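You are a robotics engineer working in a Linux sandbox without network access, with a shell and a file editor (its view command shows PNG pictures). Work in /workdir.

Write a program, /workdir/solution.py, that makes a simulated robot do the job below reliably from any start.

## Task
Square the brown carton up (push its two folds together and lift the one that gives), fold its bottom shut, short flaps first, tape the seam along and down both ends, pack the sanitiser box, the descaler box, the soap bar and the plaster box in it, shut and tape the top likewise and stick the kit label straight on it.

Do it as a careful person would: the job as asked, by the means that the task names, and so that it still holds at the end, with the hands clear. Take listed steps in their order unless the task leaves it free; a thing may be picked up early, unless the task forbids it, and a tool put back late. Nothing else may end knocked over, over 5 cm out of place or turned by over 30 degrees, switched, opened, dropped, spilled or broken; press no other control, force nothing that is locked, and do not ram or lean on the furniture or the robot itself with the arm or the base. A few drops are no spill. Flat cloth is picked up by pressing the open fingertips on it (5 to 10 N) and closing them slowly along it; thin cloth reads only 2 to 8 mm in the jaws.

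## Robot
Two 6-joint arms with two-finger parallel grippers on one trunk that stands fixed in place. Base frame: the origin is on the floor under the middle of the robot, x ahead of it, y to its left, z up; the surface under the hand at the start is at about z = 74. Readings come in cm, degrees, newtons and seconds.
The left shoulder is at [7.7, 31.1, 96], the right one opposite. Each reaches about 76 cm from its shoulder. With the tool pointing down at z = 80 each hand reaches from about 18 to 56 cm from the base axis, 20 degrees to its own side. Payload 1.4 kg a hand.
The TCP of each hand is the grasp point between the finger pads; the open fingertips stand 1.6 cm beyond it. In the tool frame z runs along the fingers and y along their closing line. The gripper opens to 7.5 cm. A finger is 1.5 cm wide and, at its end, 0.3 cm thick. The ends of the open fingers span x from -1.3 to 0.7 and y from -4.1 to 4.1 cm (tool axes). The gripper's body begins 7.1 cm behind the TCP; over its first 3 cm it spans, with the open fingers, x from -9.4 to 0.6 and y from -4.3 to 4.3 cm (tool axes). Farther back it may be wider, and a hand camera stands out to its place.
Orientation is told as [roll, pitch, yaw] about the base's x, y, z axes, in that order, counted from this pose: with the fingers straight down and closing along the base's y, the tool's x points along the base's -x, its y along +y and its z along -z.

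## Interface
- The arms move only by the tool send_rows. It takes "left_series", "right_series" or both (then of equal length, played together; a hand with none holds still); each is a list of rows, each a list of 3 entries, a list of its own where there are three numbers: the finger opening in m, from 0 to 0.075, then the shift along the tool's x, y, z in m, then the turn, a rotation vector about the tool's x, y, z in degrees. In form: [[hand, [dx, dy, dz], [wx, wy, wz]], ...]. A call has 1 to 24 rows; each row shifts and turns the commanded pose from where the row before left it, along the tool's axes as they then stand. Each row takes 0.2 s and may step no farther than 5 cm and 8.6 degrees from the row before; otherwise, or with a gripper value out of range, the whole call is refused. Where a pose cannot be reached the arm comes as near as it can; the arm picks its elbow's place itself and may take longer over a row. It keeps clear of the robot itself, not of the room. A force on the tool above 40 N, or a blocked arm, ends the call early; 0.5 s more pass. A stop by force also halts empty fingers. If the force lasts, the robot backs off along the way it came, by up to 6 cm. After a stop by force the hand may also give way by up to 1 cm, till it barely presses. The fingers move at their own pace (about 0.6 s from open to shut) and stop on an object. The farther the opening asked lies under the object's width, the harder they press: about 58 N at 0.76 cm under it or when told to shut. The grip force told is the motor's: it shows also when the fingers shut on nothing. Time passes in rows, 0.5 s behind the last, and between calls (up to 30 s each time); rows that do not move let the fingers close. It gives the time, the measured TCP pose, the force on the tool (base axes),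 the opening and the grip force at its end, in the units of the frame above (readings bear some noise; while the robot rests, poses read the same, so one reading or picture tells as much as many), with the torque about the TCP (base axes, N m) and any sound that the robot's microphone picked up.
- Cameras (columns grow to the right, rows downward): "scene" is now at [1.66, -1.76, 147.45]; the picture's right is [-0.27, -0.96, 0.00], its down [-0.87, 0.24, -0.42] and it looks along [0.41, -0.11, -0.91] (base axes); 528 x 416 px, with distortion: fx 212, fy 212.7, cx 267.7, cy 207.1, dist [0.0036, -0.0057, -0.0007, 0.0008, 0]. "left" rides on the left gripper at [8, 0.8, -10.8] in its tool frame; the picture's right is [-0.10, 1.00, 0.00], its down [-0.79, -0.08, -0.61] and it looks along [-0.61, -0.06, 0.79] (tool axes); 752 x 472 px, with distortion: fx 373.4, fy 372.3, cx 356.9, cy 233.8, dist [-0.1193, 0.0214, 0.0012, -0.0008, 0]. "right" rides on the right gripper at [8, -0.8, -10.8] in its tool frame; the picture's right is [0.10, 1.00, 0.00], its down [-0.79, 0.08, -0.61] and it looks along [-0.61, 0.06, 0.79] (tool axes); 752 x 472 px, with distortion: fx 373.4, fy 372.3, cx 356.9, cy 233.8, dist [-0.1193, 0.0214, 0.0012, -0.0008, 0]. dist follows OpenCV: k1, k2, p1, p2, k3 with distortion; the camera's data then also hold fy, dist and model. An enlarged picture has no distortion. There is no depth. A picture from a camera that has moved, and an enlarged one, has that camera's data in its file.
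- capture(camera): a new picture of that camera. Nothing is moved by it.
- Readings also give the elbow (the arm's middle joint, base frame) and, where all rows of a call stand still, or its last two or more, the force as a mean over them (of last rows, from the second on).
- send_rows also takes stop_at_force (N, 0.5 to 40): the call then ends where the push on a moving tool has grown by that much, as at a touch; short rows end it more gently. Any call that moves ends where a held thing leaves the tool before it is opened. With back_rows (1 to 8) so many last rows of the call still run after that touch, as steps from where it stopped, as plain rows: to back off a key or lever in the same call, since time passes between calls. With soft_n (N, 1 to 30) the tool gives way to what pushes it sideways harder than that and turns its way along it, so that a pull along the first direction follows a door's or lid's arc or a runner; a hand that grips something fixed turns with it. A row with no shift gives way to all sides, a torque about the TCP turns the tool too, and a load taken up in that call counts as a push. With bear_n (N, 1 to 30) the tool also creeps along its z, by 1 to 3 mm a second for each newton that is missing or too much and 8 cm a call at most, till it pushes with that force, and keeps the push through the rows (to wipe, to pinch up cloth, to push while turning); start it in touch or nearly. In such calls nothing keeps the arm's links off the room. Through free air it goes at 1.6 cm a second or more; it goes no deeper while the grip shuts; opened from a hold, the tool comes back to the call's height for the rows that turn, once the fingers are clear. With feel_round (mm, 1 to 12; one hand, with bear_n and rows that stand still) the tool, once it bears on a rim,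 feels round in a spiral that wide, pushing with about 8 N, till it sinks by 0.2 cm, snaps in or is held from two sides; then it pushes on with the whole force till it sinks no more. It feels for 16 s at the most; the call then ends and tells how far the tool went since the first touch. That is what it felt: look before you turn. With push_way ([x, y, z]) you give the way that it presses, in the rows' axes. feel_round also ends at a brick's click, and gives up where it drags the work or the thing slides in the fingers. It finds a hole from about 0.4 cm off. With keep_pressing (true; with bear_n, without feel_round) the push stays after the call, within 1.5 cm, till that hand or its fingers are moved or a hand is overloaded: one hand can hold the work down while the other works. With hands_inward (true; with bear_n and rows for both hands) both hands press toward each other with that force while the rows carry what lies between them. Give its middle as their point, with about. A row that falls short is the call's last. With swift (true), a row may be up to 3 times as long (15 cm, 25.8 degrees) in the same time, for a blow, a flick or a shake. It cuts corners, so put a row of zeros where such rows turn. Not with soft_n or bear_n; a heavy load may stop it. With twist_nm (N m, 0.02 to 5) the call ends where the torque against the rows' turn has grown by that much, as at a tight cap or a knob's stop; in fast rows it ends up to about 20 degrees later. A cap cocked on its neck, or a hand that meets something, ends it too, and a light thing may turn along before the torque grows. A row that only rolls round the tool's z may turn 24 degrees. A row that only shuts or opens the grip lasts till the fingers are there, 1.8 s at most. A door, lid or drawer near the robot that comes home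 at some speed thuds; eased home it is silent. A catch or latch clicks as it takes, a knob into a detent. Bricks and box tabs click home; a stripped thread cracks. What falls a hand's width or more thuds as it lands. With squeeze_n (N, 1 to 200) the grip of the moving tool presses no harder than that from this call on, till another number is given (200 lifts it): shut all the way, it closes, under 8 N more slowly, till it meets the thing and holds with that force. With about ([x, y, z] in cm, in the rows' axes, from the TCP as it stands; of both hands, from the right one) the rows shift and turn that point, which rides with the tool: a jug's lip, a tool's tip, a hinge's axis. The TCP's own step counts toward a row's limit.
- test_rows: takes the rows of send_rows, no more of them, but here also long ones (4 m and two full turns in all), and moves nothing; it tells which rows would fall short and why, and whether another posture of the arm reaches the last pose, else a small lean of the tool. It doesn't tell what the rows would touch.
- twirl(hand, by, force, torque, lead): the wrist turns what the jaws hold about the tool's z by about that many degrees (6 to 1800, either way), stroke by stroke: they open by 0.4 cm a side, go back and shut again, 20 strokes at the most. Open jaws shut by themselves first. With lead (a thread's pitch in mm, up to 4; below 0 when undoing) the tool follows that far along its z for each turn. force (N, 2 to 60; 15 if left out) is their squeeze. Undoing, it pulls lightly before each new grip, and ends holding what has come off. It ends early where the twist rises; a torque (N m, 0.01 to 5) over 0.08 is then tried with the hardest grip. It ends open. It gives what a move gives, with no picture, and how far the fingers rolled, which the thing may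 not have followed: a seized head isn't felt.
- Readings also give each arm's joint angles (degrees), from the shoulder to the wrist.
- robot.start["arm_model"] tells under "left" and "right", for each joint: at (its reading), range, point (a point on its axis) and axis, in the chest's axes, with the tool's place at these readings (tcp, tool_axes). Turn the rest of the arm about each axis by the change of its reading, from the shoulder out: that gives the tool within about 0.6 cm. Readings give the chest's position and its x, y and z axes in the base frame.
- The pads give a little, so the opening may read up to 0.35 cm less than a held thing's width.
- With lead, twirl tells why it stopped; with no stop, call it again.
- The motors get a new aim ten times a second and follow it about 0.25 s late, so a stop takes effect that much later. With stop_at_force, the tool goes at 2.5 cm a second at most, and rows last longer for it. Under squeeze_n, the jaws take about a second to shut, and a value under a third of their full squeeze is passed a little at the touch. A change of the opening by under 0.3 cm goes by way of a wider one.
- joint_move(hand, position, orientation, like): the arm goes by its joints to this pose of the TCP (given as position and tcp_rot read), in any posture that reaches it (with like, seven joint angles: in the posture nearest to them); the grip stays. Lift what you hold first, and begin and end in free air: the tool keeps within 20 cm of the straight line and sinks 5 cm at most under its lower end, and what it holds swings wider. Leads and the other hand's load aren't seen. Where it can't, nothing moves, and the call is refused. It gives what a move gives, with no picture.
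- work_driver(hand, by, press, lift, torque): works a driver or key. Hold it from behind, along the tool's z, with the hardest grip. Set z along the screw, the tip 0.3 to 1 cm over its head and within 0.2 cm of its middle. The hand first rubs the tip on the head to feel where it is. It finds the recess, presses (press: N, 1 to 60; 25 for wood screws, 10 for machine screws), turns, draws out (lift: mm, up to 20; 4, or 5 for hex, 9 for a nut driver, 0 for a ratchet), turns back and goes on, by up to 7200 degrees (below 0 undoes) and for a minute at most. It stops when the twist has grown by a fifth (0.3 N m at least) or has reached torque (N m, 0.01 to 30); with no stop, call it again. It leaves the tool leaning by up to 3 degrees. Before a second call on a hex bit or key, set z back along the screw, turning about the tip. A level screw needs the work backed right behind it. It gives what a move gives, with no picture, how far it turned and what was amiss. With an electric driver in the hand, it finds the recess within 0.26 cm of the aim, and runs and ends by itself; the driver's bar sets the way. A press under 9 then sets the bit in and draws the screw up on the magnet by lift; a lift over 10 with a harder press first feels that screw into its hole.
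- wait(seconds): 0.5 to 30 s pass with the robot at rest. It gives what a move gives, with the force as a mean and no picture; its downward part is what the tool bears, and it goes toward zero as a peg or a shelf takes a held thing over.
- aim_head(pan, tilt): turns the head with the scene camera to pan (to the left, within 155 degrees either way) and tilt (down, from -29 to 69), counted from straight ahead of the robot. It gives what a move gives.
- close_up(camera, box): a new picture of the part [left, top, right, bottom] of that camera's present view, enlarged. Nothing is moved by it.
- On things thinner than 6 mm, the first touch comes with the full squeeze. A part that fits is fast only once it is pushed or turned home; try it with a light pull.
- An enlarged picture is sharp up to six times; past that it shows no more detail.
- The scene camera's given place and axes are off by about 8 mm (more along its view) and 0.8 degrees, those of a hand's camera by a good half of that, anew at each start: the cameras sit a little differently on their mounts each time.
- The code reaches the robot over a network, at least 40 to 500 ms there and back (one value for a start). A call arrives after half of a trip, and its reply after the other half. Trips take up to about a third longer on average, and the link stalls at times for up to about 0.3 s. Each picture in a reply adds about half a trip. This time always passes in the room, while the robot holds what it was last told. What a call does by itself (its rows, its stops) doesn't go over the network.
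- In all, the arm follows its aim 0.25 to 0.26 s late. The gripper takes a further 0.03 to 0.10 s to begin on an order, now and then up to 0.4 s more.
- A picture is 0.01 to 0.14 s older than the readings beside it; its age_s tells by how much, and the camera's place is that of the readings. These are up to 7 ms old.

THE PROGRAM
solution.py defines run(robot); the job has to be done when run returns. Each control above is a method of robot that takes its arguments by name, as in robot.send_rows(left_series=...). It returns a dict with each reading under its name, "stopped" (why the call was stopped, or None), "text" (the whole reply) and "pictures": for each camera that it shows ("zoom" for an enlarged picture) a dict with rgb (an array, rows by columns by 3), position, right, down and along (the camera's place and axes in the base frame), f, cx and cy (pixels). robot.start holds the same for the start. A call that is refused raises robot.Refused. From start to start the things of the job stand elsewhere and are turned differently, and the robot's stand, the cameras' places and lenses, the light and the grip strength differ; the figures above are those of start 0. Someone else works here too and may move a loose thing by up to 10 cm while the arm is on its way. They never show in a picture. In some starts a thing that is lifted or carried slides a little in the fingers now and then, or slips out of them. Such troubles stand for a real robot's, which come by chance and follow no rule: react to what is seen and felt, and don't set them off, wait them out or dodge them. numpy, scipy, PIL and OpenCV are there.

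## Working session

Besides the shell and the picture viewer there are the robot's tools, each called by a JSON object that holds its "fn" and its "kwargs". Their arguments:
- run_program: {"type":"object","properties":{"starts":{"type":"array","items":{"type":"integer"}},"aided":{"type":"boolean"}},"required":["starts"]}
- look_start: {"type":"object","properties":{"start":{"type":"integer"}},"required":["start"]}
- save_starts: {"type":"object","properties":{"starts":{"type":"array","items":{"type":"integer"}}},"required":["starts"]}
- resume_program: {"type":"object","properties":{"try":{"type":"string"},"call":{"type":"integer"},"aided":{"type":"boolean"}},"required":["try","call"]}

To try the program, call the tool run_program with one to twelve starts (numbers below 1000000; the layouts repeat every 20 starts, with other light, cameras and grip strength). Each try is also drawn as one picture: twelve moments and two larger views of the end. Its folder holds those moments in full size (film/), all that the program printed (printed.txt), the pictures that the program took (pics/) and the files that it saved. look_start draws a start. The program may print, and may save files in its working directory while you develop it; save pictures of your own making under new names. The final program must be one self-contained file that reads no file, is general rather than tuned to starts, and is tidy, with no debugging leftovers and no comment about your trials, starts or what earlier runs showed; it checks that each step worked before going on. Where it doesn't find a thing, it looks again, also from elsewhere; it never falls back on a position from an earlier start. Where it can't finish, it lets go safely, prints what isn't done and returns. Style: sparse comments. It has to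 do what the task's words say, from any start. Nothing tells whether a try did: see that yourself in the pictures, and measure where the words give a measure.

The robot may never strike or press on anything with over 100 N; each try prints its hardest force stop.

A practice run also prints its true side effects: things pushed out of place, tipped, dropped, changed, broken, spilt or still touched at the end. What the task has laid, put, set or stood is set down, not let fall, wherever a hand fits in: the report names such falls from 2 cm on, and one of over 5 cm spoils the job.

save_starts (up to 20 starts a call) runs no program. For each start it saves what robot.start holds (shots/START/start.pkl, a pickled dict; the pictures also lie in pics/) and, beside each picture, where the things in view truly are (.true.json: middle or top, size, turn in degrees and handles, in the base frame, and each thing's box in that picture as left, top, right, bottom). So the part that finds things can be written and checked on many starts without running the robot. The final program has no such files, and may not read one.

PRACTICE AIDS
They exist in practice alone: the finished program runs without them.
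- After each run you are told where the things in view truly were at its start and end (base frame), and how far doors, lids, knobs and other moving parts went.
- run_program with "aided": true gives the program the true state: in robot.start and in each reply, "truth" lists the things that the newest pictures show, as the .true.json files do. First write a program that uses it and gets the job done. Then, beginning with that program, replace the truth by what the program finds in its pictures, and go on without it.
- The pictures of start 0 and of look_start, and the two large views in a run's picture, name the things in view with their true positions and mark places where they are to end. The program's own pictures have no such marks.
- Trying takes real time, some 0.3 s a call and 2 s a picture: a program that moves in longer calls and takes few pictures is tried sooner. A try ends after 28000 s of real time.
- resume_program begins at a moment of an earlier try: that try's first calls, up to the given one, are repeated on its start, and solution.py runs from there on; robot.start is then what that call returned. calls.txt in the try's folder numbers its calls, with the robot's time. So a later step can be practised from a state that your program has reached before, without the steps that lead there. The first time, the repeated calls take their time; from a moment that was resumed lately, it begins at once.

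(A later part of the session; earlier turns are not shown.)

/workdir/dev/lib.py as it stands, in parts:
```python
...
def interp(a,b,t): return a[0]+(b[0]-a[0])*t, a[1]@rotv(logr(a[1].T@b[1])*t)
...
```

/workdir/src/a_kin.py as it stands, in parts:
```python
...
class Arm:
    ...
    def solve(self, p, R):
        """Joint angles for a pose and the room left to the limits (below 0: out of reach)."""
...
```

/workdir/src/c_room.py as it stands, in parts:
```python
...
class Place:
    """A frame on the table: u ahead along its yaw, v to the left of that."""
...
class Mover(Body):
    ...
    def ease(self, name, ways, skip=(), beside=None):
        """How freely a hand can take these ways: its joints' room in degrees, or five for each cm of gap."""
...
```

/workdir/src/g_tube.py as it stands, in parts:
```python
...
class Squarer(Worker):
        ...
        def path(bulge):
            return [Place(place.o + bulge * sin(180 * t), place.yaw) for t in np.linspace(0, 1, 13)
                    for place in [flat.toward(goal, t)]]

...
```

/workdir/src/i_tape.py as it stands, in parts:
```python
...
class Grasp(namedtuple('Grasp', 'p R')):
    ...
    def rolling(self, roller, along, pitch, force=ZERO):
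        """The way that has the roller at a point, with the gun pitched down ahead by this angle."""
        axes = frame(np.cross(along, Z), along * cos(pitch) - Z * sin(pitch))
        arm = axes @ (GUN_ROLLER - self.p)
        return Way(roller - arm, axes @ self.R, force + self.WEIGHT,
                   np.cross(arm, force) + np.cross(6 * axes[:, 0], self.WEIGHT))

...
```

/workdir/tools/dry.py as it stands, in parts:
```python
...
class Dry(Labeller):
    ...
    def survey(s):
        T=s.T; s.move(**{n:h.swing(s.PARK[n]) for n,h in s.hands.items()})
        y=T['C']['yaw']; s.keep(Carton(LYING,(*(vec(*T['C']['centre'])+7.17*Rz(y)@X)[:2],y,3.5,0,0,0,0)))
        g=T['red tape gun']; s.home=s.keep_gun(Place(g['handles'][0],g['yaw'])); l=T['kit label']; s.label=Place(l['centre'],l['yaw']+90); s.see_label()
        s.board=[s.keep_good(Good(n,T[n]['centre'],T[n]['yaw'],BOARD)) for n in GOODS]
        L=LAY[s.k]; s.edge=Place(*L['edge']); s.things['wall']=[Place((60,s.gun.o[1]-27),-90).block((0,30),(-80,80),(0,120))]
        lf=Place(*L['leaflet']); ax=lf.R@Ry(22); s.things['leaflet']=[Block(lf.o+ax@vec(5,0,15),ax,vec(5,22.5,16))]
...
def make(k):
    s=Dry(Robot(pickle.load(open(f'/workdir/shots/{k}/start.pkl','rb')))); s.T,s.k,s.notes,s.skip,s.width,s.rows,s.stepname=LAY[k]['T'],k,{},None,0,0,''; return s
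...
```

```bash
cd /workdir; cat src/g_tube.py | grep -v '^$'; cat tools/dry.py tools/dryall.sh
```

```text
# ---------------------------------------------------------------- from the flat carton to a standing tube
def left_fold(tube):
    return Place(tube(-10 - SHORT * cos(tube.corner), 0), tube.yaw)
def thin(toward, angle):
    """Tool axes that lean over the flat side of the fingers."""
    return lean(toward, angle, Rz(90) @ toward)
class Squarer(Worker):
    """Squares the flat carton up and stands it on its top end."""
    FLAT = Place((46, -19), -92)
    BARE = ('table', 'carton', 'arm')
    def __init__(self, robot):
        super().__init__(robot)
        self.spot = None
    def room(self, points, skip=()):
        """How near points come to the things, the board under the goods included."""
        board = [good.block((-6.3, 6.3), (-4.5, 4.5), (-9, BOARD)) for good in self.board]
        points = np.reshape(points, (-1, 3))
        sunk = np.c_[points[:, :2], points[:, 2] - 4.5 * (points[:, 2] < TABLE + BOARD), np.zeros(len(points))]
        return min(gaps(sunk, board).min(), self.gap(points, skip))
    def inside(self, points):
        """How far the outermost of these points lies behind the table's front edge."""
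        return self.edge.local(points)[..., 0].min()
    def grip_card(self, *names):
        self.move(hold=3, squeeze_n=200, **{name: self.hands[name].goal._replace(grip=0) for name in names})
        self.call('wait', seconds=0.5)
        if not all(0.1 < self.hands[name].opening < 0.6 for name in names):
            raise Trouble('a flap is not in the jaws as it should be')
    def postures(self, flat):
        """For each touch on a carton that lay like this, the tool's freest axes and how free they are."""
        at = left_fold(flat)
        out = Rz(-12) @ (at(15.2, -2) - self.left.arm.base) * vec(1, 1, 0)
        touches = [(LEFT, 12, [(16.5, -10.2, 0.3), (16, -13.3, 2.2)],
                    [thin(Rz(turn) @ at.v, angle) for turn in (-20, -30) for angle in (50, 44, 39)]),
                   (RIGHT, 0, [(23, -12, 0), (23, -9.4, 5.6)], [thin(at.v, angle) for angle in (38, 30)]),
                   (LEFT, 11, [(15.2, -2, 1)], [lean(out, angle, Rz(45) @ -out) for angle in (30, 38, 44)]),
                   (RIGHT, 0, [(35.5, -4, 0)], [thin(-at.u, angle) for angle in (20, 10)]),
                   (RIGHT, 0, [(20, -4, 13)], [thin(-at.u, angle) for angle in (18, 28)])]
        for name, press, (first, *others), options in touches:
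            tracks = [[tip(at(*first), R, -press * Z)] + [tip(at(*spot), R) for spot in others] for R in options]
            yield max(((min(8, self.ease(name, track, self.BARE)), track[0].R) for track in tracks), key=lambda pair: pair[0])
    def flat_ease(self, flat, least=-10):
        """How freely a flat carton that lay here could be opened."""
        at = left_fold(flat)
        ease = min(8, 5 * self.inside([at(23, -14.5), at(36.5, -4)]),
                   4 * self.room(flat.outline((-17.3, 17.3), (-12.2, 12.2)), self.BARE) + 3)
        postures = self.postures(flat)
        for _ in range(5):
            if ease > least:
                ease = min(ease, next(postures)[0])
        return ease
    def best_flat(self):
        best = (-np.inf, None)
        places = [Place((x, y), yaw) for x in range(36, 53) for y in range(-36, -7, 2) for yaw in range(-115, -69, 5)]
        for cost, place in sorted(((0.12 * norm(place.o - self.FLAT.o) + 0.06 * abs(place.yaw - self.FLAT.yaw), place)
                                   for place in places), key=lambda pair: pair[0]):
            if 8 - cost > best[0]:
                worth = self.flat_ease(self.carton.changed(place), best[0] + cost) - cost
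                best = max(best, (worth, place), key=lambda pair: pair[0])
        return self.carton.changed(best[1])
    def lay_out(self):
        """Slides the flat carton to where both hands can work on it."""
        self.park()
        self.see_flat()
        goal = None
        for stroke in range(6):
            ease = self.flat_ease(self.carton) if abs(wrap(self.carton.yaw - self.FLAT.yaw)) < 26 else -np.inf
            if ease > 4:
                return
            goal = goal or self.best_flat()
            if ease > min(5, self.flat_ease(goal) - 3) - stroke:
                return
            self.slide(goal)
            self.see_flat()
        raise Trouble('the flat carton does not slide into place')
    def slide(self, goal):
        """One stroke toward a place, with two fingertips pressed on the flat carton."""
        flat, skip = self.carton, self.BARE
        def path(bulge):
            return [Place(place.o + bulge * sin(180 * t), place.yaw) for t in np.linspace(0, 1, 13)
                    for place in [flat.toward(goal, t)]]
        def free(bulge):
            gap = [min(self.room(place.outline((-17.3, 17.3), (-12.2, 12.2)), skip), self.inside(place.o) - 8, 2)
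                   for place in path(bulge)]
            return min(gap[2:-1]) + np.mean(gap) - 0.03 * norm(bulge)
        places = path(max((vec(x, y, 0) for x in range(-12, 7, 3) for y in range(-9, 10, 3)), key=free))
        places = [place for place in places if abs(place.yaw - flat.yaw) < 58]
        middle = places[len(places) // 2]
        def ways(name, spot, angle):
            toward = middle(*spot) - self.hands[name].arm.base
            R = lean(vec(*toward[:2], 0) + 25 * self.hands[name].arm.side * Y, angle, -X)
            points = [place(*spot, 0.9) for place in places]
            drags = [3.2 * unit(b - a + 1e-9) for a, b in zip(points, points[1:])]
            return [tip(point, R, drag - 7 * Z, 0) for point, drag in zip(points, [ZERO] + drags)]
        def worth(name, spot, angle):
            track = ways(name, spot, angle)
            return (min(10, self.ease(name, track[::3] + track[-1:], skip), 3 * self.inside([w.p for w in track]) - 3)
                    - 0.08 * angle - 0.25 * norm(middle(*spot) - middle.o + 8 * self.hands[name].arm.side * Y))
        spots = [(a, b) for a in (-14, -10, -6, 2, 6, 10, 14) for b in (-9, -4, 0, 4, 9)]
        best = {name: {spot: max((worth(name, spot, angle), angle) for angle in (20, 30, 42)) for spot in spots}
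                for name in HANDS}
        pairs = [(a, b) for a in spots for b in spots if (middle(*a) - middle(*b))[1] > 11
                 and all((place(*a) - place(*b))[1] > 8 for place in places)]
        pair = max(pairs, key=lambda pair: min(best[LEFT][pair[0]][0], best[RIGHT][pair[1]][0])
                   + 0.2 * (best[LEFT][pair[0]][0] + best[RIGHT][pair[1]][0]))
        tracks = {name: ways(name, spot, best[name][spot][1]) for name, spot in zip(HANDS, pair)}
        for name, track in tracks.items():
            self.travel(name, Way(track[0].p + 3 * Z, track[0].R, grip=0))
        self.confirm_carton()
        self.move(step=1, hold=1, **{name: [Way(track[0].p), track[0]] for name, track in tracks.items()})
        self.move(step=1.2, hold=2, **{name: track[1:] for name, track in tracks.items()})
        self.move(step=1.5, **{name: [Way(hand.p), Way(hand.p + 5 * Z)] for name, hand in self.hands.items()})
        self.keep(flat.changed(places[-1]))
        self.park()
    def crack(self):
        """Bends the upper long flap of the bottom end up, so that a finger can pin the one below it."""
        self.lay_out()
        at = left_fold(self.carton)
        _, prying, holding, _, _ = (R for _, R in self.postures(self.carton))
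        push, upright = unit(at(15.2, -2) - at(23, -12)), thin(at.v, 0)
        def hold(force):
            return tip(at(15.2, -2, 1.5), holding, -11 * Z - force * push)
        def finger(b, z, R, force=ZERO):
            return tip(at(23, b, z), R, force, 0)
        def lifting(angle):
            along, up = np.interp(angle, (0, 35, 65), (5, 3, 2)), np.interp(angle, (0, 13, 80), (0, 3.5, 7))
            force = along * (push * cos(angle) - Z * sin(angle)) + up * (push * sin(angle) + Z * cos(angle))
            return finger(-5 - 6.8 * cos(angle), 0.4 + 6.8 * sin(angle), prying, force)
        self.travel(LEFT, tip(at(15.2, -2, 4), holding, grip=0))
        self.travel(RIGHT, finger(-13.9, 1.5, upright), hold=2)
        self.settle(*HANDS)
        self.confirm_carton()
        self.touch(RIGHT, finger(-13.9, -1, upright))
        table = at.local(self.right.fingertip)[2]
        self.move(left=tip(at(15.2, -2, 1.7), holding), step=1)
        self.move(left=[hold(0), hold(3)], step=0.7)
        for above in 0.3, 0.5:
            self.move(right=[finger(-13.7, table + above, upright), finger(-12.3, table + above, upright, 3 * push)],
                      step=0.5, hold=1)
            edge = at.local(self.right.fingertip)[1]
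            if edge > -13.1:
                break
        if not -13.3 < edge < -11.3:
            raise Trouble("the fingertip has not found the flap's edge")
        self.move(right=finger(edge + 0.4, table + 0.1, prying, 5 * push), step=1)
        self.move(right=[lifting(angle) for angle in (6, 13, 20, 28, 36, 43, 50)], step=0.7)
        self.call('wait', seconds=3)
        self.move(right=finger(-12.5, 3.6, prying), step=1)
        self.move(left=[tip(at(15.2, -2, 1.5), holding), tip(at(10, 0, 8), holding)],
                  right=finger(-14, 8, thin(at.v, 15)), step=2)
        self.park()
        if self.see_carton(self.carton.changed(flaps={PORT: -25}), flaps=[PORT]).flaps[PORT] > -14:
            raise Trouble('the flap did not come up')
    def open_up(self):
        """Pins the lower layer, pushes the right fold toward the left one and lifts it."""
        self.park()
        seeing = {'flaps': [PORT], 'corners': (3.5, 25, 50, 70, 90)}
        carton = self.see_carton(**seeing)
        if carton.corner > 45:
            return
        at = left_fold(carton)
        wedge, _, _, low, high = (R for _, R in self.postures(carton))
        push = unit(at(16.5, -9) - at(34, -4))
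        def pin(force=ZERO):
            return tip(at(16.5, -10.2, 0.3), wedge, force - 12 * Z)
        def lifting(angle, effort=1.0):
            up, along = push * sin(angle) + Z * cos(angle), push * cos(angle) - Z * sin(angle)
            force = np.interp(angle, (0, 45, 90), (5, 4, 1)) * along + np.interp(angle, (0, 25, 135), (1, 3, 4)) * up
            point = at(20 + 14 * cos(angle) + np.interp(angle, (0, 60), (0, 0.4)), -4,
                       0.35 + 14 * sin(angle) - np.interp(angle, (0, 15, 90), (0.5, 1, 1.5)))
            R = low if angle < 20 else thin(-at.u, 12) if angle < 70 else high
            return tip(point, R, effort * force, 0)
        if carton.corner < 12:
            first = [tip(at(35.5, -4, 4), low, grip=0), tip(at(35.5, -4, 0.1), low), tip(at(34, -4, 0.1), low, 5 * push)]
        else:
            start = lifting(carton.corner, 0)
            first = [start._replace(p=start.p + 3 * at.u + 2 * Z), start._replace(p=start.p + at.u), start]
        self.travel(LEFT, tip(at(14, -13.3, 8), wedge, grip=0))
        self.travel(RIGHT, first[0])
        self.move(left=tip(at(16, -13.3, 2.2), wedge), right=first[0])
        self.settle(*HANDS)
        self.confirm_carton()
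        self.move(left=[tip(at(16.5, -10.2, 1), wedge), pin(10 * Z)], right=first[1], step=1)
        self.move(left=pin(), step=1)
        self.move(left=pin(-3 * push), right=first[2], step=0.5)
        self.move(right=[lifting(angle) for angle in (10, 25, 45, 65, 85, 97) if angle > carton.corner], step=0.8)
        self.call('wait', seconds=3)
        self.move(right=[lifting(angle, 0) for angle in (90, 75, 60, 45)], step=1)
        self.move(left=[tip(at(16.5, -10.2, 0.6), wedge), tip(at(16, -14, 4), wedge)], step=1)
        self.keep(carton.changed(Place(at(10 + SHORT * cos(62), 0), at.yaw), 62))
        self.park()
        if self.see_carton(**seeing).corner < 45:
            raise Trouble('the carton has not opened')
    def choose_spot(self):
        """Where the carton will stand: in good reach of both hands, with room round it."""
        def worth(spot):
            skip = ('carton', 'gun', 'stand')
            free = min(self.room(spot.outline((-12, 12), (-9, 9)), skip) - 1,
                       self.gap(spot.outline((-14, 4), (-9, 15), 5), skip),
                       self.gap(spot.outline((0, 20), (-4, 4), 8), skip),
                       self.inside(spot(-7.5, 0)))
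            return 3 * min(free, 1.5) - 0.3 * norm(spot.o - vec(43, -18, TABLE))
        spots = [Place((x, y), np.interp(y, (-26, -17), (-31, -24))) for x in range(38, 49) for y in range(-27, -14)]
        self.spot = max(spots, key=worth)
    def stand(self):
        """Takes the tube by its bent flap and stands it, bottom end up, on the spot."""
        self.park()
        standing = self.carton.changed(self.spot, stance=INVERTED)
        guesses = [self.carton, standing if self.carton.stance == LYING else self.carton.changed(stance=LYING)]
        tube = self.see_carton(*guesses, flaps=[PORT])
        if tube.stance == INVERTED:
            return
        out = Z * cos(tube.flaps[PORT]) - Y * sin(tube.flaps[PORT])
        standing = tube.changed(self.spot, stance=INVERTED)
        corners = (tube.solids().reshape(-1, 3) - tube.middle) @ tube.axes
        def poses(lift):
            between = []
            for t in np.linspace(0, 1, 9):
                place = tube.toward(standing, t)
                R = place.R @ Rx(90 - 90 * t)
                between.append((place(0, 0, lift - (corners @ R[2]).min()), R))
            return [(tube.middle, tube.axes)] + between + [(standing.middle, standing.axes)]
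        path = max(map(poses, (2, 4, 6, 9)),
                   key=lambda path: min(1.5, self.room([p + corners @ R.T for p, R in path[2:-2]], ('carton',))))
        def ways(slant, shift):
            pinch = shift * X + SHORT * vec(cos(tube.corner), sin(tube.corner), 0) + 5.05 * Z + 4.6 * out
            axes = frame(X * sin(slant) - out * cos(slant), -X)
            held = [Way(p + R @ pinch, R @ axes, grip=0) for p, R in path]
            clear = [Way(p + R @ (pinch + 3.5 * out - 5 * axes[:, 2]), R @ axes, grip=4) for p, R in (path[0], path[-1])]
            return clear[:1] + held + clear[1:]
        name, *grasp = max(itertools.product(HANDS, (60, 50, 40, 30, 20, 0), (-3, -6.5)),
                           key=lambda option: self.ease(option[0], ways(*option[1:]), ('carton', 'arm')))
        before, first, *carried, last, after = ways(*grasp)
        self.travel(name, before)
        self.confirm_carton()
        self.go(name, first._replace(grip=4), step=1.5, hold=2)
        self.settle(name)
        self.grip_card(name)
        self.go(name, carried, step=2, hold=2)
        self.settle(name)
        self.go(name, raised(last, -0.4), step=0.7, hold=2)
        self.set_grip(name, 4)
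        self.go(name, after, step=1.5)
        self.keep(standing)
        self.park()
        if self.see_carton(standing, tube, flaps=[PORT]).stance != INVERTED:
            raise Trouble('the tube does not stand')
# dry.py starts... : runs the whole plan with ideal arms and true places; prints tight spots
import sys,pickle,os,json,glob,time,traceback,numpy as np
sys.path.insert(0,'/workdir/dev'); import dbg
S=dbg.load(); globals().update({k:v for k,v in S.__dict__.items() if not k.startswith('__')})
LAY=pickle.load(open('/workdir/dev/layouts.pkl','rb')); LAST=int(os.environ.get('LAST',99)); FIRST=int(os.environ.get('FIRST',0))
class Robot:
    Refused=RuntimeError
    def __init__(s,st): s.start=st
    def send_rows(s,left_series=None,right_series=None,**k):
        for g,d,w in (left_series or [])+(right_series or []): assert norm(d)<=.05 and norm(w)<=8.6 and 0<=g<=.075,(g,d,w)
        return dict(text='',stopped=None)
    def __getattr__(s,n): return lambda **k:dict(text='')
points=Grasp.points
S.find_paper=lambda v,g,*a:g; S.find_label=lambda v:None
class Dry(Labeller):
    def look(s,*a): pass
    def survey(s):
        T=s.T; s.move(**{n:h.swing(s.PARK[n]) for n,h in s.hands.items()})
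        y=T['C']['yaw']; s.keep(Carton(LYING,(*(vec(*T['C']['centre'])+7.17*Rz(y)@X)[:2],y,3.5,0,0,0,0)))
        g=T['red tape gun']; s.home=s.keep_gun(Place(g['handles'][0],g['yaw'])); l=T['kit label']; s.label=Place(l['centre'],l['yaw']+90); s.see_label()
        s.board=[s.keep_good(Good(n,T[n]['centre'],T[n]['yaw'],BOARD)) for n in GOODS]
        L=LAY[s.k]; s.edge=Place(*L['edge']); s.things['wall']=[Place((60,s.gun.o[1]-27),-90).block((0,30),(-80,80),(0,120))]
        lf=Place(*L['leaflet']); ax=lf.R@Ry(22); s.things['leaflet']=[Block(lf.o+ax@vec(5,0,15),ax,vec(5,22.5,16))]
    def seek(s,what,find,half,last=None,views=()): return last
    def see_carton(s,*guesses,flaps=(),corners=(),by_tape=0):
        c=s.carton
        if s.stepname=='crack': c=c.changed(flaps={PORT:-25})
        return s.keep(c)
    def refit(s,c,flaps=()): return s.keep(c)
    def confirm(s,*a,**k): pass
    def grip_card(s,*n): s.move(hold=3,**{k:s.hands[k].goal._replace(grip=0) for k in n})
    def touch(s,n,way,force=6): s.move(**{n:raised(way,1.2)}); return True
    def confirm_carton(s): pass
    def sight_gun(s): return TAPING
    def seam_taped(s): s.attempt=3; return True
    def peek(s,n): pass
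    def packed(s,n): return n not in s.things
    def take_good(s,n,good,*g): s.width=good.size[1]; super().take_good(n,good,*g)
    def take_gun(s,*a): s.width=2.17; super().take_gun(*a)
    def travel(s,n,way,skip=(),**o):
        s.skip=skip; super().travel(n,way,skip,**o); s.skip=None
    def play(s,plans,**o):
        super().play(plans,**o); s.rows+=len(next(iter(plans.values())))
        N=len(next(iter(plans.values()))); by=[f.name for f in traceback.extract_stack() if '/src/' in f.filename and f.name not in('move','go','play','insist','set_grip','both','roll')][-1:]
        def cb(n,i):
            h=s.hands[n]; w,c=plans[n][i][:2] if n in plans else (h.goal,h.command); b=s.balls(n,h.arm.solve(*c)[0],w.grip); return b[:len(b)-len(s.loads[n])] if 0 else np.delete(b,np.s_[45:45+len(s.loads[n])],0)
        for i in {*range(0,N,2),N-1}:
            a,b=cb(LEFT,i),cb(RIGHT,i); g=(distance.cdist(a[:,:3],b[:,:3])-a[:,3:]-b[:,3]).min()
            for what,v in ('ARM',g),('BODY',gaps(np.vstack([a,b]),s.things['stand']).min()):
                key=(s.stepname,by[0] if by and by[0]!=s.stepname else '','',what)
                if v<(1 if what=='ARM' else 0): s.notes[key]=min(v,s.notes.get(key,99))
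        for n,pl in plans.items():
            h=s.hands[n]; w=pl[-1][0]; h.p,h.R=w.p,w.R; h.q=h.arm.solve(w.p,w.R)[0]; h.opening=max(w.grip,s.width if w.grip==0 and (len(s.loads[n]) or any(f.name.startswith("take") for f in traceback.extract_stack(limit=5)) or h.opening>1 and sys._getframe(2).f_code.co_name.startswith(('take','go'))) else 0)
            if any(f.name=='roll' for f in traceback.extract_stack(limit=6)) and s.carton.local(points(TAPING,h,GUN_ROLLER))[0]<-11.5: h.p=h.p-Z
            if n==RIGHT and any(f.name=='roll' for f in traceback.extract_stack(limit=6)) and s.carton.local(points(TAPING,h,GUN_ROLLER))[2]>s.carton.top+1 and w.force@s.carton.u<-1: h.p=h.p-2*s.carton.u
            qs,rooms=zip(*[h.arm.solve(e[0].p,e[0].R) for e in pl]); by=[f.name for f in traceback.extract_stack() if '/src/' in f.filename and f.name not in('move','go','play','insist','set_grip','both','roll')][-2:] or ['']
            def note(what,v): key=(s.stepname,'/'.join(b for b in by if b!=s.stepname),n[0],what); s.notes[key]=min(v,s.notes.get(key,99))
            if min(rooms)<1: note('room',min(rooms))
            keys=[k for k,b in s.things.items() for _ in b]+['arm']; g=s.clearance(n,qs,max(w.grip,h.opening))
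            for k,v in zip(keys,g):
                trav=s.skip is not None and k not in s.skip
                if k not in('stand','arm') and v<((1 if k=='carton' else .5) if trav else -9 if k in('carton','table') or by[-1].startswith(('take','put','stick')) and k not in('wall','leaflet') else .3): note(k,v)
        return True
def make(k):
    s=Dry(Robot(pickle.load(open(f'/workdir/shots/{k}/start.pkl','rb')))); s.T,s.k,s.notes,s.skip,s.width,s.rows,s.stepname=LAY[k]['T'],k,{},None,0,0,''; return s
def one(k):
    s=make(k); t0=time.time(); slides=[]; miss=0
    rel=[]; pg=s.put_good; s.put_good=lambda n,g,*a:(rel.append(f'{n[0]}{a[1]}:{g.o[0]:.0f},{g.o[1]:.0f}'),pg(n,g,*a))
    sl=s.slide; s.slide=lambda g:(slides.append((g.o[:2].round().tolist(),g.yaw)),sl(g))
    for i,step in enumerate([x for _,p in plan(s) for x in p][:LAST+1]):
        s.stepname=step[0].__name__; s.attempt=1
        if i==FIRST: s.notes={}
        try: step[0](*step[1:])
        except Trouble as t: print(k,'TROUBLE',i,s.stepname,t,[f.name for f in traceback.extract_tb(t.__traceback__)][1:-2]); break
    print(k,'spot',s.spot.o[:2],round(s.spot.yaw),'slides',len(slides),s.pinch and tuple(s.pinch),*rel,f'{time.time()-t0:.0f}s',*(['guessed',miss] if miss else []))
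    if s.notes: print('    ','; '.join(f"{' '.join(filter(None,key))} {v:.1f}" for key,v in s.notes.items()))
if __name__=='__main__':
    for k in sys.argv[1:]: one(int(k))
def state(run,i):
    s=make(int(run.split('start')[1])%20)
    for key,(k,n,d) in pickle.load(open(f'/workdir/runs/{run}/states.pkl','rb')).items():
        if k==i: s.__dict__.update(d); return s
#!/bin/bash
cd /workdir; python tools/dry.py 0 1 2 3 4 5 6 7 8 9 > /tmp/o1 2>&1 & python tools/dry.py 10 11 12 13 14 15 16 17 18 19 > /tmp/o2 2>&1; wait; cat /tmp/o1 /tmp/o2
```

```bash
cd /workdir; cat src/j_pack.py | grep -v '^$'; sed -n 215,366p src/e_things.py | grep -v '^$'
```

```text
# ---------------------------------------------------------------- packing
def on_good(good, shift, slant, up=0.0, grip=None):
    return Way(good(shift, 0, good.floor + good.size[2] - 0.2 + up), lean(good.u, slant, -good.u), grip=grip)
class Packer(Taper):
    """Packs the goods two by two."""
    SLOTS = {'sanitiser box': (2.2, 1), 'descaler box': (2.6, -1), 'soap bar': (-5.9, -1), 'plaster box': (-6.1, 1)}
    def packing_grasp(self, good):
        """Each box is held at the end that will be nearer to the carton's middle."""
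        return (1.5 - good.size[0] / 2, 10) if self.SLOTS[good.name][0] > 0 else (good.size[0] / 2 - 1.7, 6)
    def good_ease(self, name, good, *grasp):
        return self.ease(name, [on_good(good, *grasp, up, 7) for up in (0, 7)], ('table', 'arm', good.name))
    def ends(self, good):
        return [good.at(good.o, good.yaw + turn, good.floor) for turn in (0, 180)]
    def take_good(self, name, good, *grasp):
        hand = self.hands[name]
        self.travel(name, on_good(good, *grasp, 7, 7), hold=1)
        self.confirm(name, lambda view: find_good(view, good.name, good.floor), good, vec(9, 9, 0), close=True)
        self.go(name, on_good(good, *grasp, 3), step=2)
        self.settle(name)
        self.go(name, on_good(good, *grasp), step=1)
        self.settle(name)
        self.set_grip(name, 0, squeeze_n=20)
        self.go(name, on_good(good, *grasp), hold=2)
        if abs(hand.opening - good.size[1] + 0.1) > 0.5:
            raise Trouble(f'the {good.name} is not in the jaws')
        way = on_good(good, *grasp)
        self.loads[name] = np.array([np.r_[(good.middle + a * good.u - way.p) @ way.R, 2.6] for a in (-2, 2)])
        del self.things[good.name]
        self.rescue = lambda: self.put_good(name, good, *grasp)
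        self.go(name, on_good(good, *grasp, 7), step=2)
    def put_good(self, name, good, *grasp):
        if self.hands[name].opening > 2:
            self.travel(name, on_good(good, *grasp, 7))
            self.go(name, on_good(good, *grasp, 2), step=2)
            self.settle(name)
            self.go(name, on_good(good, *grasp, -0.2), step=1, hold=1)
            self.set_grip(name, 7)
            self.go(name, on_good(good, *grasp, 7))
        self.rescue, self.loads[name] = None, self.loads[name][:0]
        self.keep_good(good)
        self.park(name)
    def packable(self, good):
        return max(self.good_ease(RIGHT, end, *self.packing_grasp(end)) for end in self.ends(good))
    def plan_relay(self, good):
        """How a hand best sets a box down nearer to where the right one can take it for packing."""
        def free(place):
            outline = place.outline((-4.5, 4.5), (-4.2, 4.2), 0.5)
            return min(self.room(outline, (good.name,)), self.inside(outline), 3)
        table = [good.at((x, y), yaw, 0) for x in range(22, 48, 3) for y in range(-46, 12, 3)
                 for yaw in range(-60, 91, 30)]
        places = [(min(4 * gap, self.packable(place)), place) for place in table for gap in [free(place)] if gap > 0.5]
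        places += [(self.packable(place), place) for old in self.board if self.gap(old.middle) > 4
                   for place in [good.at(old.o, old.yaw, BOARD)]]
        # A place from which a second move is needed is worth little, and the more the nearer it is to the right hand.
        places = sorted(((min(worth, 9) - 0.04 * norm(place.o - good.o) if worth > 2 else
                          2 - 0.1 * norm(place.o - self.right.arm.base), place) for worth, place in places),
                        key=lambda pair: -pair[0])
        best = (-np.inf, None)
        for name in HANDS:
            grasps = [(min(9, self.good_ease(name, end, 0, slant)) - 0.04 * abs(slant), end, slant)
                      for slant in range(-40, 41, 10) for end in self.ends(good)]
            for taking, end, slant in sorted(grasps, key=lambda grasp: -grasp[0])[:3]:
                for worth, place in places:
                    if taking < -3 or min(taking, worth) <= best[0]:
                        break
                    for turned in self.ends(place):
                        putting = self.good_ease(name, turned, 0, slant)
                        if putting > 1 and min(taking, worth, putting) > best[0]:
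                            best = (min(taking, worth, putting), (name, end, turned, slant))
        return best
    def bring_near(self, name):
        """Moves a box, and first another one that is in its way, until the right hand can pack it."""
        def distance_of(good):
            return norm(good.o - self.right.arm.base)
        for _ in range(5):
            good = self.see_good(name, self.goods[name].floor)
            ease = self.packable(good)
            worth, relay = self.plan_relay(good) if ease < 4 else (ease, None)
            if ease > 1 and worth < ease + 2:
                return good
            if not relay or worth < 0 and distance_of(relay[2]) > distance_of(good) - 3:
                others = [other for other in self.goods.values() if other.name in self.things and other.floor]
                nearest = min(others, key=distance_of, default=good)
                relay = self.plan_relay(self.see_good(nearest.name, nearest.floor))[1]
            if not relay:
                break
            hand, end, place, slant = relay
            self.take_good(hand, end, 0, slant)
            self.put_good(hand, place, 0, slant)
        raise Trouble(f'the {name} cannot be brought in reach')
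    def packed(self, name):
        """Whether a box shows in the carton."""
        carton = self.carton
        view = self.look(carton.middle, vec(13, 13, 5))
        mouth = view.cover([cuboid(carton(0, 0, carton.rim), carton.R, vec(9.7, 6.7, 0))])
        return any(area > 6 for area, _ in view.blobs(view.tint(GOODS[name][0]) * mouth, TABLE + 3, 2.6))
    def pack(self, name):
        carton = self.see_standing()
        if self.attempt > 1 and self.packed(name):
            self.things.pop(name, None)
            return
        good = self.bring_near(name)
        shift, slant = self.packing_grasp(good)
        good = max(self.ends(good), key=lambda end: self.good_ease(RIGHT, end, shift, slant))
        a, row = self.SLOTS[name]
        entry = min(a, -2.5 - shift)
        def inside(a, aside, up):
            box = good.at(carton(a, 3.1 * row * aside), carton.yaw, 0.8 + 0.4 * aside + up)
            way, tilt = on_good(box, shift, slant), rot((13 if a > 0 else 12) * row * aside * carton.u)
            return Way(box.middle + tilt @ (way.p - box.middle), tilt @ way.R)
        self.take_good(RIGHT, good, shift, slant)
        self.travel(RIGHT, inside(entry, 0, 20))
        self.confirm_carton()
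        self.move(right=inside(entry, 0, 17), step=2)
        self.settle(RIGHT)
        self.move(right=[inside(entry, 0, 7), inside(entry, 1, 4.3)], step=1)
        self.settle(RIGHT)
        self.move(right=[inside(entry, 1, 1), inside(a, 1, 1)], step=1, hold=1)
        self.move(right=inside(a, 1, -0.3), step=0.7, hold=1)
        self.rescue, self.loads[RIGHT] = None, self.loads[RIGHT][:0]
        self.set_grip(RIGHT, good.size[1] + 1.2)
        self.move(right=[inside(a, 1, 4.3), inside(entry, 0, 7)], step=1)
        self.move(right=inside(entry, 0, 19), step=2)
        self.park()
        self.see_carton()
        if not self.packed(name):
            raise Trouble(f'the {name} does not show in the carton')
        lines = np.array([[one(a, side * b, 1.1) for side in (-1, 1) for b in range(6, 12)]
                          for a in np.arange(-3.8, -1.9, 0.1)])
        return view.sample(view.light, lines).mean(axis=1).min()
    carton = fit.polish(min(carton, carton.changed(Place(carton.o, wrap(carton.yaw + 180))), key=slots), [0, 1, 2])
    return carton if fit.match(carton) > 0.85 else None
def find_gun(view):
    """The place of the gun's handle, with u toward its roller."""
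    z, red, tape = TABLE + GUN_HEIGHT, view.tint(RED), view.tint(TAPE)
    def solids(pose):
        return [vec(*pose[:2], z) + part @ Rz(pose[2]).T for part in (GUN_HANDLE, GUN_ROLL)]
    for area, pixels in view.blobs(tape, z, 1.5)[:3]:
        if area > 30:
            roll = view.lift(np.argwhere(view.patch(pixels)).mean(axis=0)[::-1], z)
            starts = [np.r_[(roll - Rz(yaw) @ GUN_ROLL.mean(axis=0))[:2], yaw] for yaw in range(0, 360, 5)]
            pose = fit_outline(view, np.maximum(red, tape), solids, starts)
            handle = solids(pose)[:1]
            if (view.share(np.maximum(red, tape), solids(pose)) > 0.8 and view.share(red, handle) > 0.6
                    and view.total(red, handle) > 12 * view.scale(roll) ** 2):
                return Place(pose, wrap(pose[2]))
    return None
def find_good(view, name, floor):
    """A box with its white print up or, less readily, one that has fallen onto its face or its side."""
    colour, flat = GOODS[name]
    z, best = TABLE + floor + flat[2], (0.8, None)
    for area, pixels in view.blobs(view.tint(colour), z, 2.6):
        mask = view.patch(pixels) * view.clear
        if not 8 < area < 75:
            continue
        printed = (mask * (view.saturation < 0.2) * (view.value > GREY)).sum() > 0.06 * mask.sum()
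        for size, doubt in (flat, 0.05 * (not printed)), (flat[[0, 2, 1]], 0.06):
            def box(pose):
                return [cuboid(*Good(name, pose, pose[2], floor, size).shape)]
            def lid(pose):
                return [box(pose)[0][1::2]]
            starts = [view.centred(box, vec(0, 0, yaw), np.argwhere(mask)[:, ::-1], z) for yaw in range(0, 180, 15)]
            pose = fit_outline(view, mask, box, starts, lid)
            match = min(view.share(mask, lid(pose)), view.total(mask, box(pose)) / mask.sum())
            best = max(best, (match - doubt, Good(name, pose, pose[2], floor, size)), key=lambda pair: pair[0])
    return best[1]
def find_label(view):
    """The place of the label, with u from its free end into its slate blue feeder, against which it shows."""
    z, slate = TABLE + LABEL_HEIGHT, view.tint(SLATE) * (view.value < 0.45)
    sides = [([(a, 3 * side, 0) for a in np.linspace(-1.5, 4, 12)], side * Y) for side in (-1, 1)]
    sides.append(([(4.5, b, 0) for b in np.linspace(-2.5, 2.5, 12)], X))
    def across(image, pose, offset):
        points = np.array([np.array(points) + offset * out for points, out in sides])
        return view.sample(image, vec(*pose[:2], z) + points @ Rz(pose[2]).T)
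    def contrast(pose, width=0.2):
        return (across(view.light, pose, -width) - across(view.light, pose, width)).mean()
    for area, pixels in view.blobs(slate, z, 0.8, 0.8):
        paper = np.argwhere(view.patch(pixels) * (view.value > 0.55))[:, ::-1]
        if 30 < area < 260 and len(paper):
            middle = view.lift(paper.mean(axis=0), z)
            starts = [np.r_[(middle - back * Rz(yaw) @ X)[:2], yaw] for yaw in range(-180, 180, 10) for back in (0, 1, 2)]
            pose = climb(contrast, max(starts, key=lambda pose: contrast(pose, 0.8)), (0.4, 0.4, 4), 3)
            label = max((Place(pose, wrap(pose[2] + turn)) for turn in (0, 180)),
                        key=lambda place: view.share(slate, [place.outline((5.5, 9), (-5, 5), LABEL_HEIGHT)]))
            pose[2] = label.yaw
            if across(slate, pose, 0.8).mean(axis=1).min() > 0.4 and across(view.value, pose, -0.4).mean(axis=1).min() > 0.55:
                return label
    return None
def find_paper(view, guess, z, tilt=0.0):
    """The place of the label over the carton, whose colour shows round its rim."""
    rim = [((a, 3 * side, 0), side * Y) for side in (-1, 1) for a in np.linspace(-4, 4, 12)]
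    rim += [((4.5 * side, b, 0), side * X) for side in (-1, 1) for b in np.linspace(-2.5, 2.5, 6)]
    points, out = (np.array(part) for part in zip(*rim))
    colour = np.minimum(view.saturation, 0.4)
    def contrast(pose, width=0.2):
        inner, outer = (vec(*pose[:2], z) + (points + by * out) @ (Rz(pose[2]) @ Ry(tilt)).T for by in (-width, width))
        seen = view.sample(view.clear, inner) * view.sample(view.clear, outer)
        return seen @ (view.sample(colour, outer) - view.sample(colour, inner)) / max(seen.sum(), 12)
    starts = [np.r_[guess(a, b)[:2], guess.yaw + turn] for a in range(-3, 4) for b in np.arange(-2, 2.1, 0.5)
              for turn in range(-15, 16, 5)]
    pose = climb(contrast, max(starts, key=lambda pose: contrast(pose, 0.5)), (0.4, 0.3, 3), 3)
    return Place(pose, pose[2]) if contrast(pose) > 0.12 else None
def find_step(view, places, half):
    """Of these places, the one along whose v the table's plane most clearly turns brighter toward u."""
    across = np.linspace(-half, half, 40)[:, None]
    def contrast(place):
        near, far = (place(a, 0) + across * place.v for a in (-0.7, 0.7))
        seen = view.sample(view.clear, near) * view.sample(view.clear, far)
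        return np.mean(seen * np.clip(view.sample(view.light, far) - view.sample(view.light, near), -0.2, 0.2))
    best = max(places, key=contrast)
    return best if contrast(best) > 0.06 else None
def find_edge(view, carton):
    """The table's front edge; the robot's own stand hides one that is very near."""
    places = [Place((x, carton.o[1]), yaw) for x in np.arange(20, carton.o[0] - 7, 0.5) for yaw in range(-6, 7, 2)]
    return (places and find_step(view, places, 30)) or Place((19, 0), 0)
def find_wall(view, gun):
    """The foot of the wall to the right of the gun; where none shows, one is taken to be near."""
    places = [Place((60, y), yaw) for y in gun.o[1] - np.arange(14, 45, 0.5) for yaw in range(-96, -83, 2)]
    return find_step(view, places, 14) or Place((60, gun.o[1] - 25), -90)
def find_leaflet(view):
    """The middle of the foot of the leaflet that stands on the table, found by its drawings of cartons."""
    drawings = [view.lift(pixels, TABLE) for area, pixels in view.blobs(view.tint((27, 14, 0.3, 2, 9)), TABLE, 1, 1.2)
                if 12 < area < 130]
    if len(drawings) < 2:
        return None
    lowest = sorted(drawings, key=lambda points: points[:, 0].min())[:2]
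    x, y = lowest[0][:, 0].min(), 0.93 * np.mean([points[:, 1].mean() for points in lowest])
    places = [Place((x - back, y), yaw) for back in np.arange(-3, 9, 0.5) for yaw in range(-30, 31, 2)]
    return find_step(view, places, 16) or Place((x - 4, y), 0)
FINGERTIP = np.array([(x, y * thick, z) for z, thick, back in ((1.3, 0.3, -0.5), (-1.4, 0.65, -3.0))
                      for x in (0.6, back) for y in (-1, 1)])
def find_fingertip(view, p, R, within):
    """The pixel at which the TCP of a shut hand shows, or None; both edges of its dark grey tip must stand out."""
    scale, apex = view.scale(p), view.project(p + 1.3 * R[:, 2])
    finger = view.cover([p + FINGERTIP @ R.T])
    rim = np.ones((int(0.6 * scale) | 1,) * 2, np.uint8)
    offsets = np.dstack(np.indices(finger.shape)[::-1]) - apex
    near = np.linalg.norm(offsets, axis=2) < 2 * scale
    outside, inside = (cv2.dilate(finger, rim) - finger) * near, (finger - cv2.erode(finger, rim)) * near
    left, top, width, height = cv2.boundingRect(outside)
    way = offsets[inside > 0].mean(axis=0)
    side = offsets @ vec(-way[1], way[0]) > 0
    tone = np.minimum(view.light, np.log(0.55)) + np.clip(2 * view.saturation - 0.3, 0, 0.5)
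    score = 1.0
    for half in side, ~side:
        kernel = sum(sign * (part * half) / (part * half).sum() for sign, part in ((1.0, outside), (-1.0, inside)))
        contrast = cv2.matchTemplate(tone.astype(np.float32),
                                     kernel[top:top + height, left:left + width].astype(np.float32), cv2.TM_CCORR)
        score = score * np.sqrt(np.maximum(contrast, 0))
    rows, columns = np.indices(score.shape)
    score[np.hypot(rows - top, columns - left) > within * scale] = 0
    _, best, _, at = cv2.minMaxLoc(score)
    return view.project(p + 0.15 * R[:, 2]) + at - (left, top) if best > 0.2 else None
```

```bash
cd /workdir; cat > /tmp/a.py <<'E'
import sys; sys.path.insert(0,'/workdir/tools')
from dry import *
s=make(0); s.survey()
for x,y in (43,-18),(39,-27),(40,-22),(44,-25),(41,-18),(39.5,-16):
  for top in (10.55,17.5):
    sp=Place((x,y),np.interp(y,(-26,-17),(-31,-24))); out=[]
    for pitch in 44,42,40,38:
        ws=[TAPING.rolling(sp(a,0,top+z),sp.u,pitch,f*sp.u) for a,z,f in((-9,1.2,0),(-12.2,-1.5,0),(-11.4,-5,7.5))]
        out.append([round(s.right.arm.solve(w.p,w.R)[1]) for w in ws]+[round(s.ease(RIGHT,ws,[k for k in s.things if k!='stand']+['arm']))])
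    print(x,y,top,out)
E
python /tmp/a.py
```

```text
43 -18 10.55 [[18, 13, 5, 5], [16, 11, 4, 4], [14, 10, 3, 3], [13, 9, 2, 1]]
43 -18 17.5 [[34, 28, 20, 14], [32, 27, 18, 14], [30, 25, 17, 14], [29, 24, 16, 14]]
39 -27 10.55 [[14, 12, 4, 4], [14, 11, 3, 3], [14, 10, 1, 1], [12, 9, 0, 0]]
39 -27 17.5 [[23, 25, 20, 14], [23, 26, 19, 14], [23, 27, 17, 14], [23, 25, 16, 14]]
40 -22 10.55 [[17, 12, 4, 4], [15, 11, 3, 3], [14, 10, 2, 2], [12, 9, 1, 0]]
40 -22 17.5 [[31, 28, 20, 14], [31, 27, 18, 14], [30, 26, 17, 14], [28, 24, 16, 14]]
44 -25 10.55 [[16, 10, 2, 2], [14, 9, 1, 1], [13, 7, -1, -1], [11, 6, -2, -2]]
44 -25 17.5 [[32, 27, 18, 14], [31, 25, 16, 14], [29, 23, 15, 14], [27, 22, 13, 13]]
41 -18 10.55 [[18, 13, 5, 5], [16, 12, 4, 4], [15, 11, 3, 2], [13, 10, 2, 0]]
41 -18 17.5 [[34, 29, 20, 14], [32, 27, 19, 14], [30, 26, 18, 12], [29, 25, 16, 8]]
39.5 -16 10.55 [[19, 15, 7, 6], [17, 14, 6, 4], [16, 13, 6, 1], [15, 12, 5, -3]]
39.5 -16 17.5 [[35, 30, 22, 8], [33, 29, 21, 4], [32, 28, 19, 1], [30, 27, 18, -3]]
```

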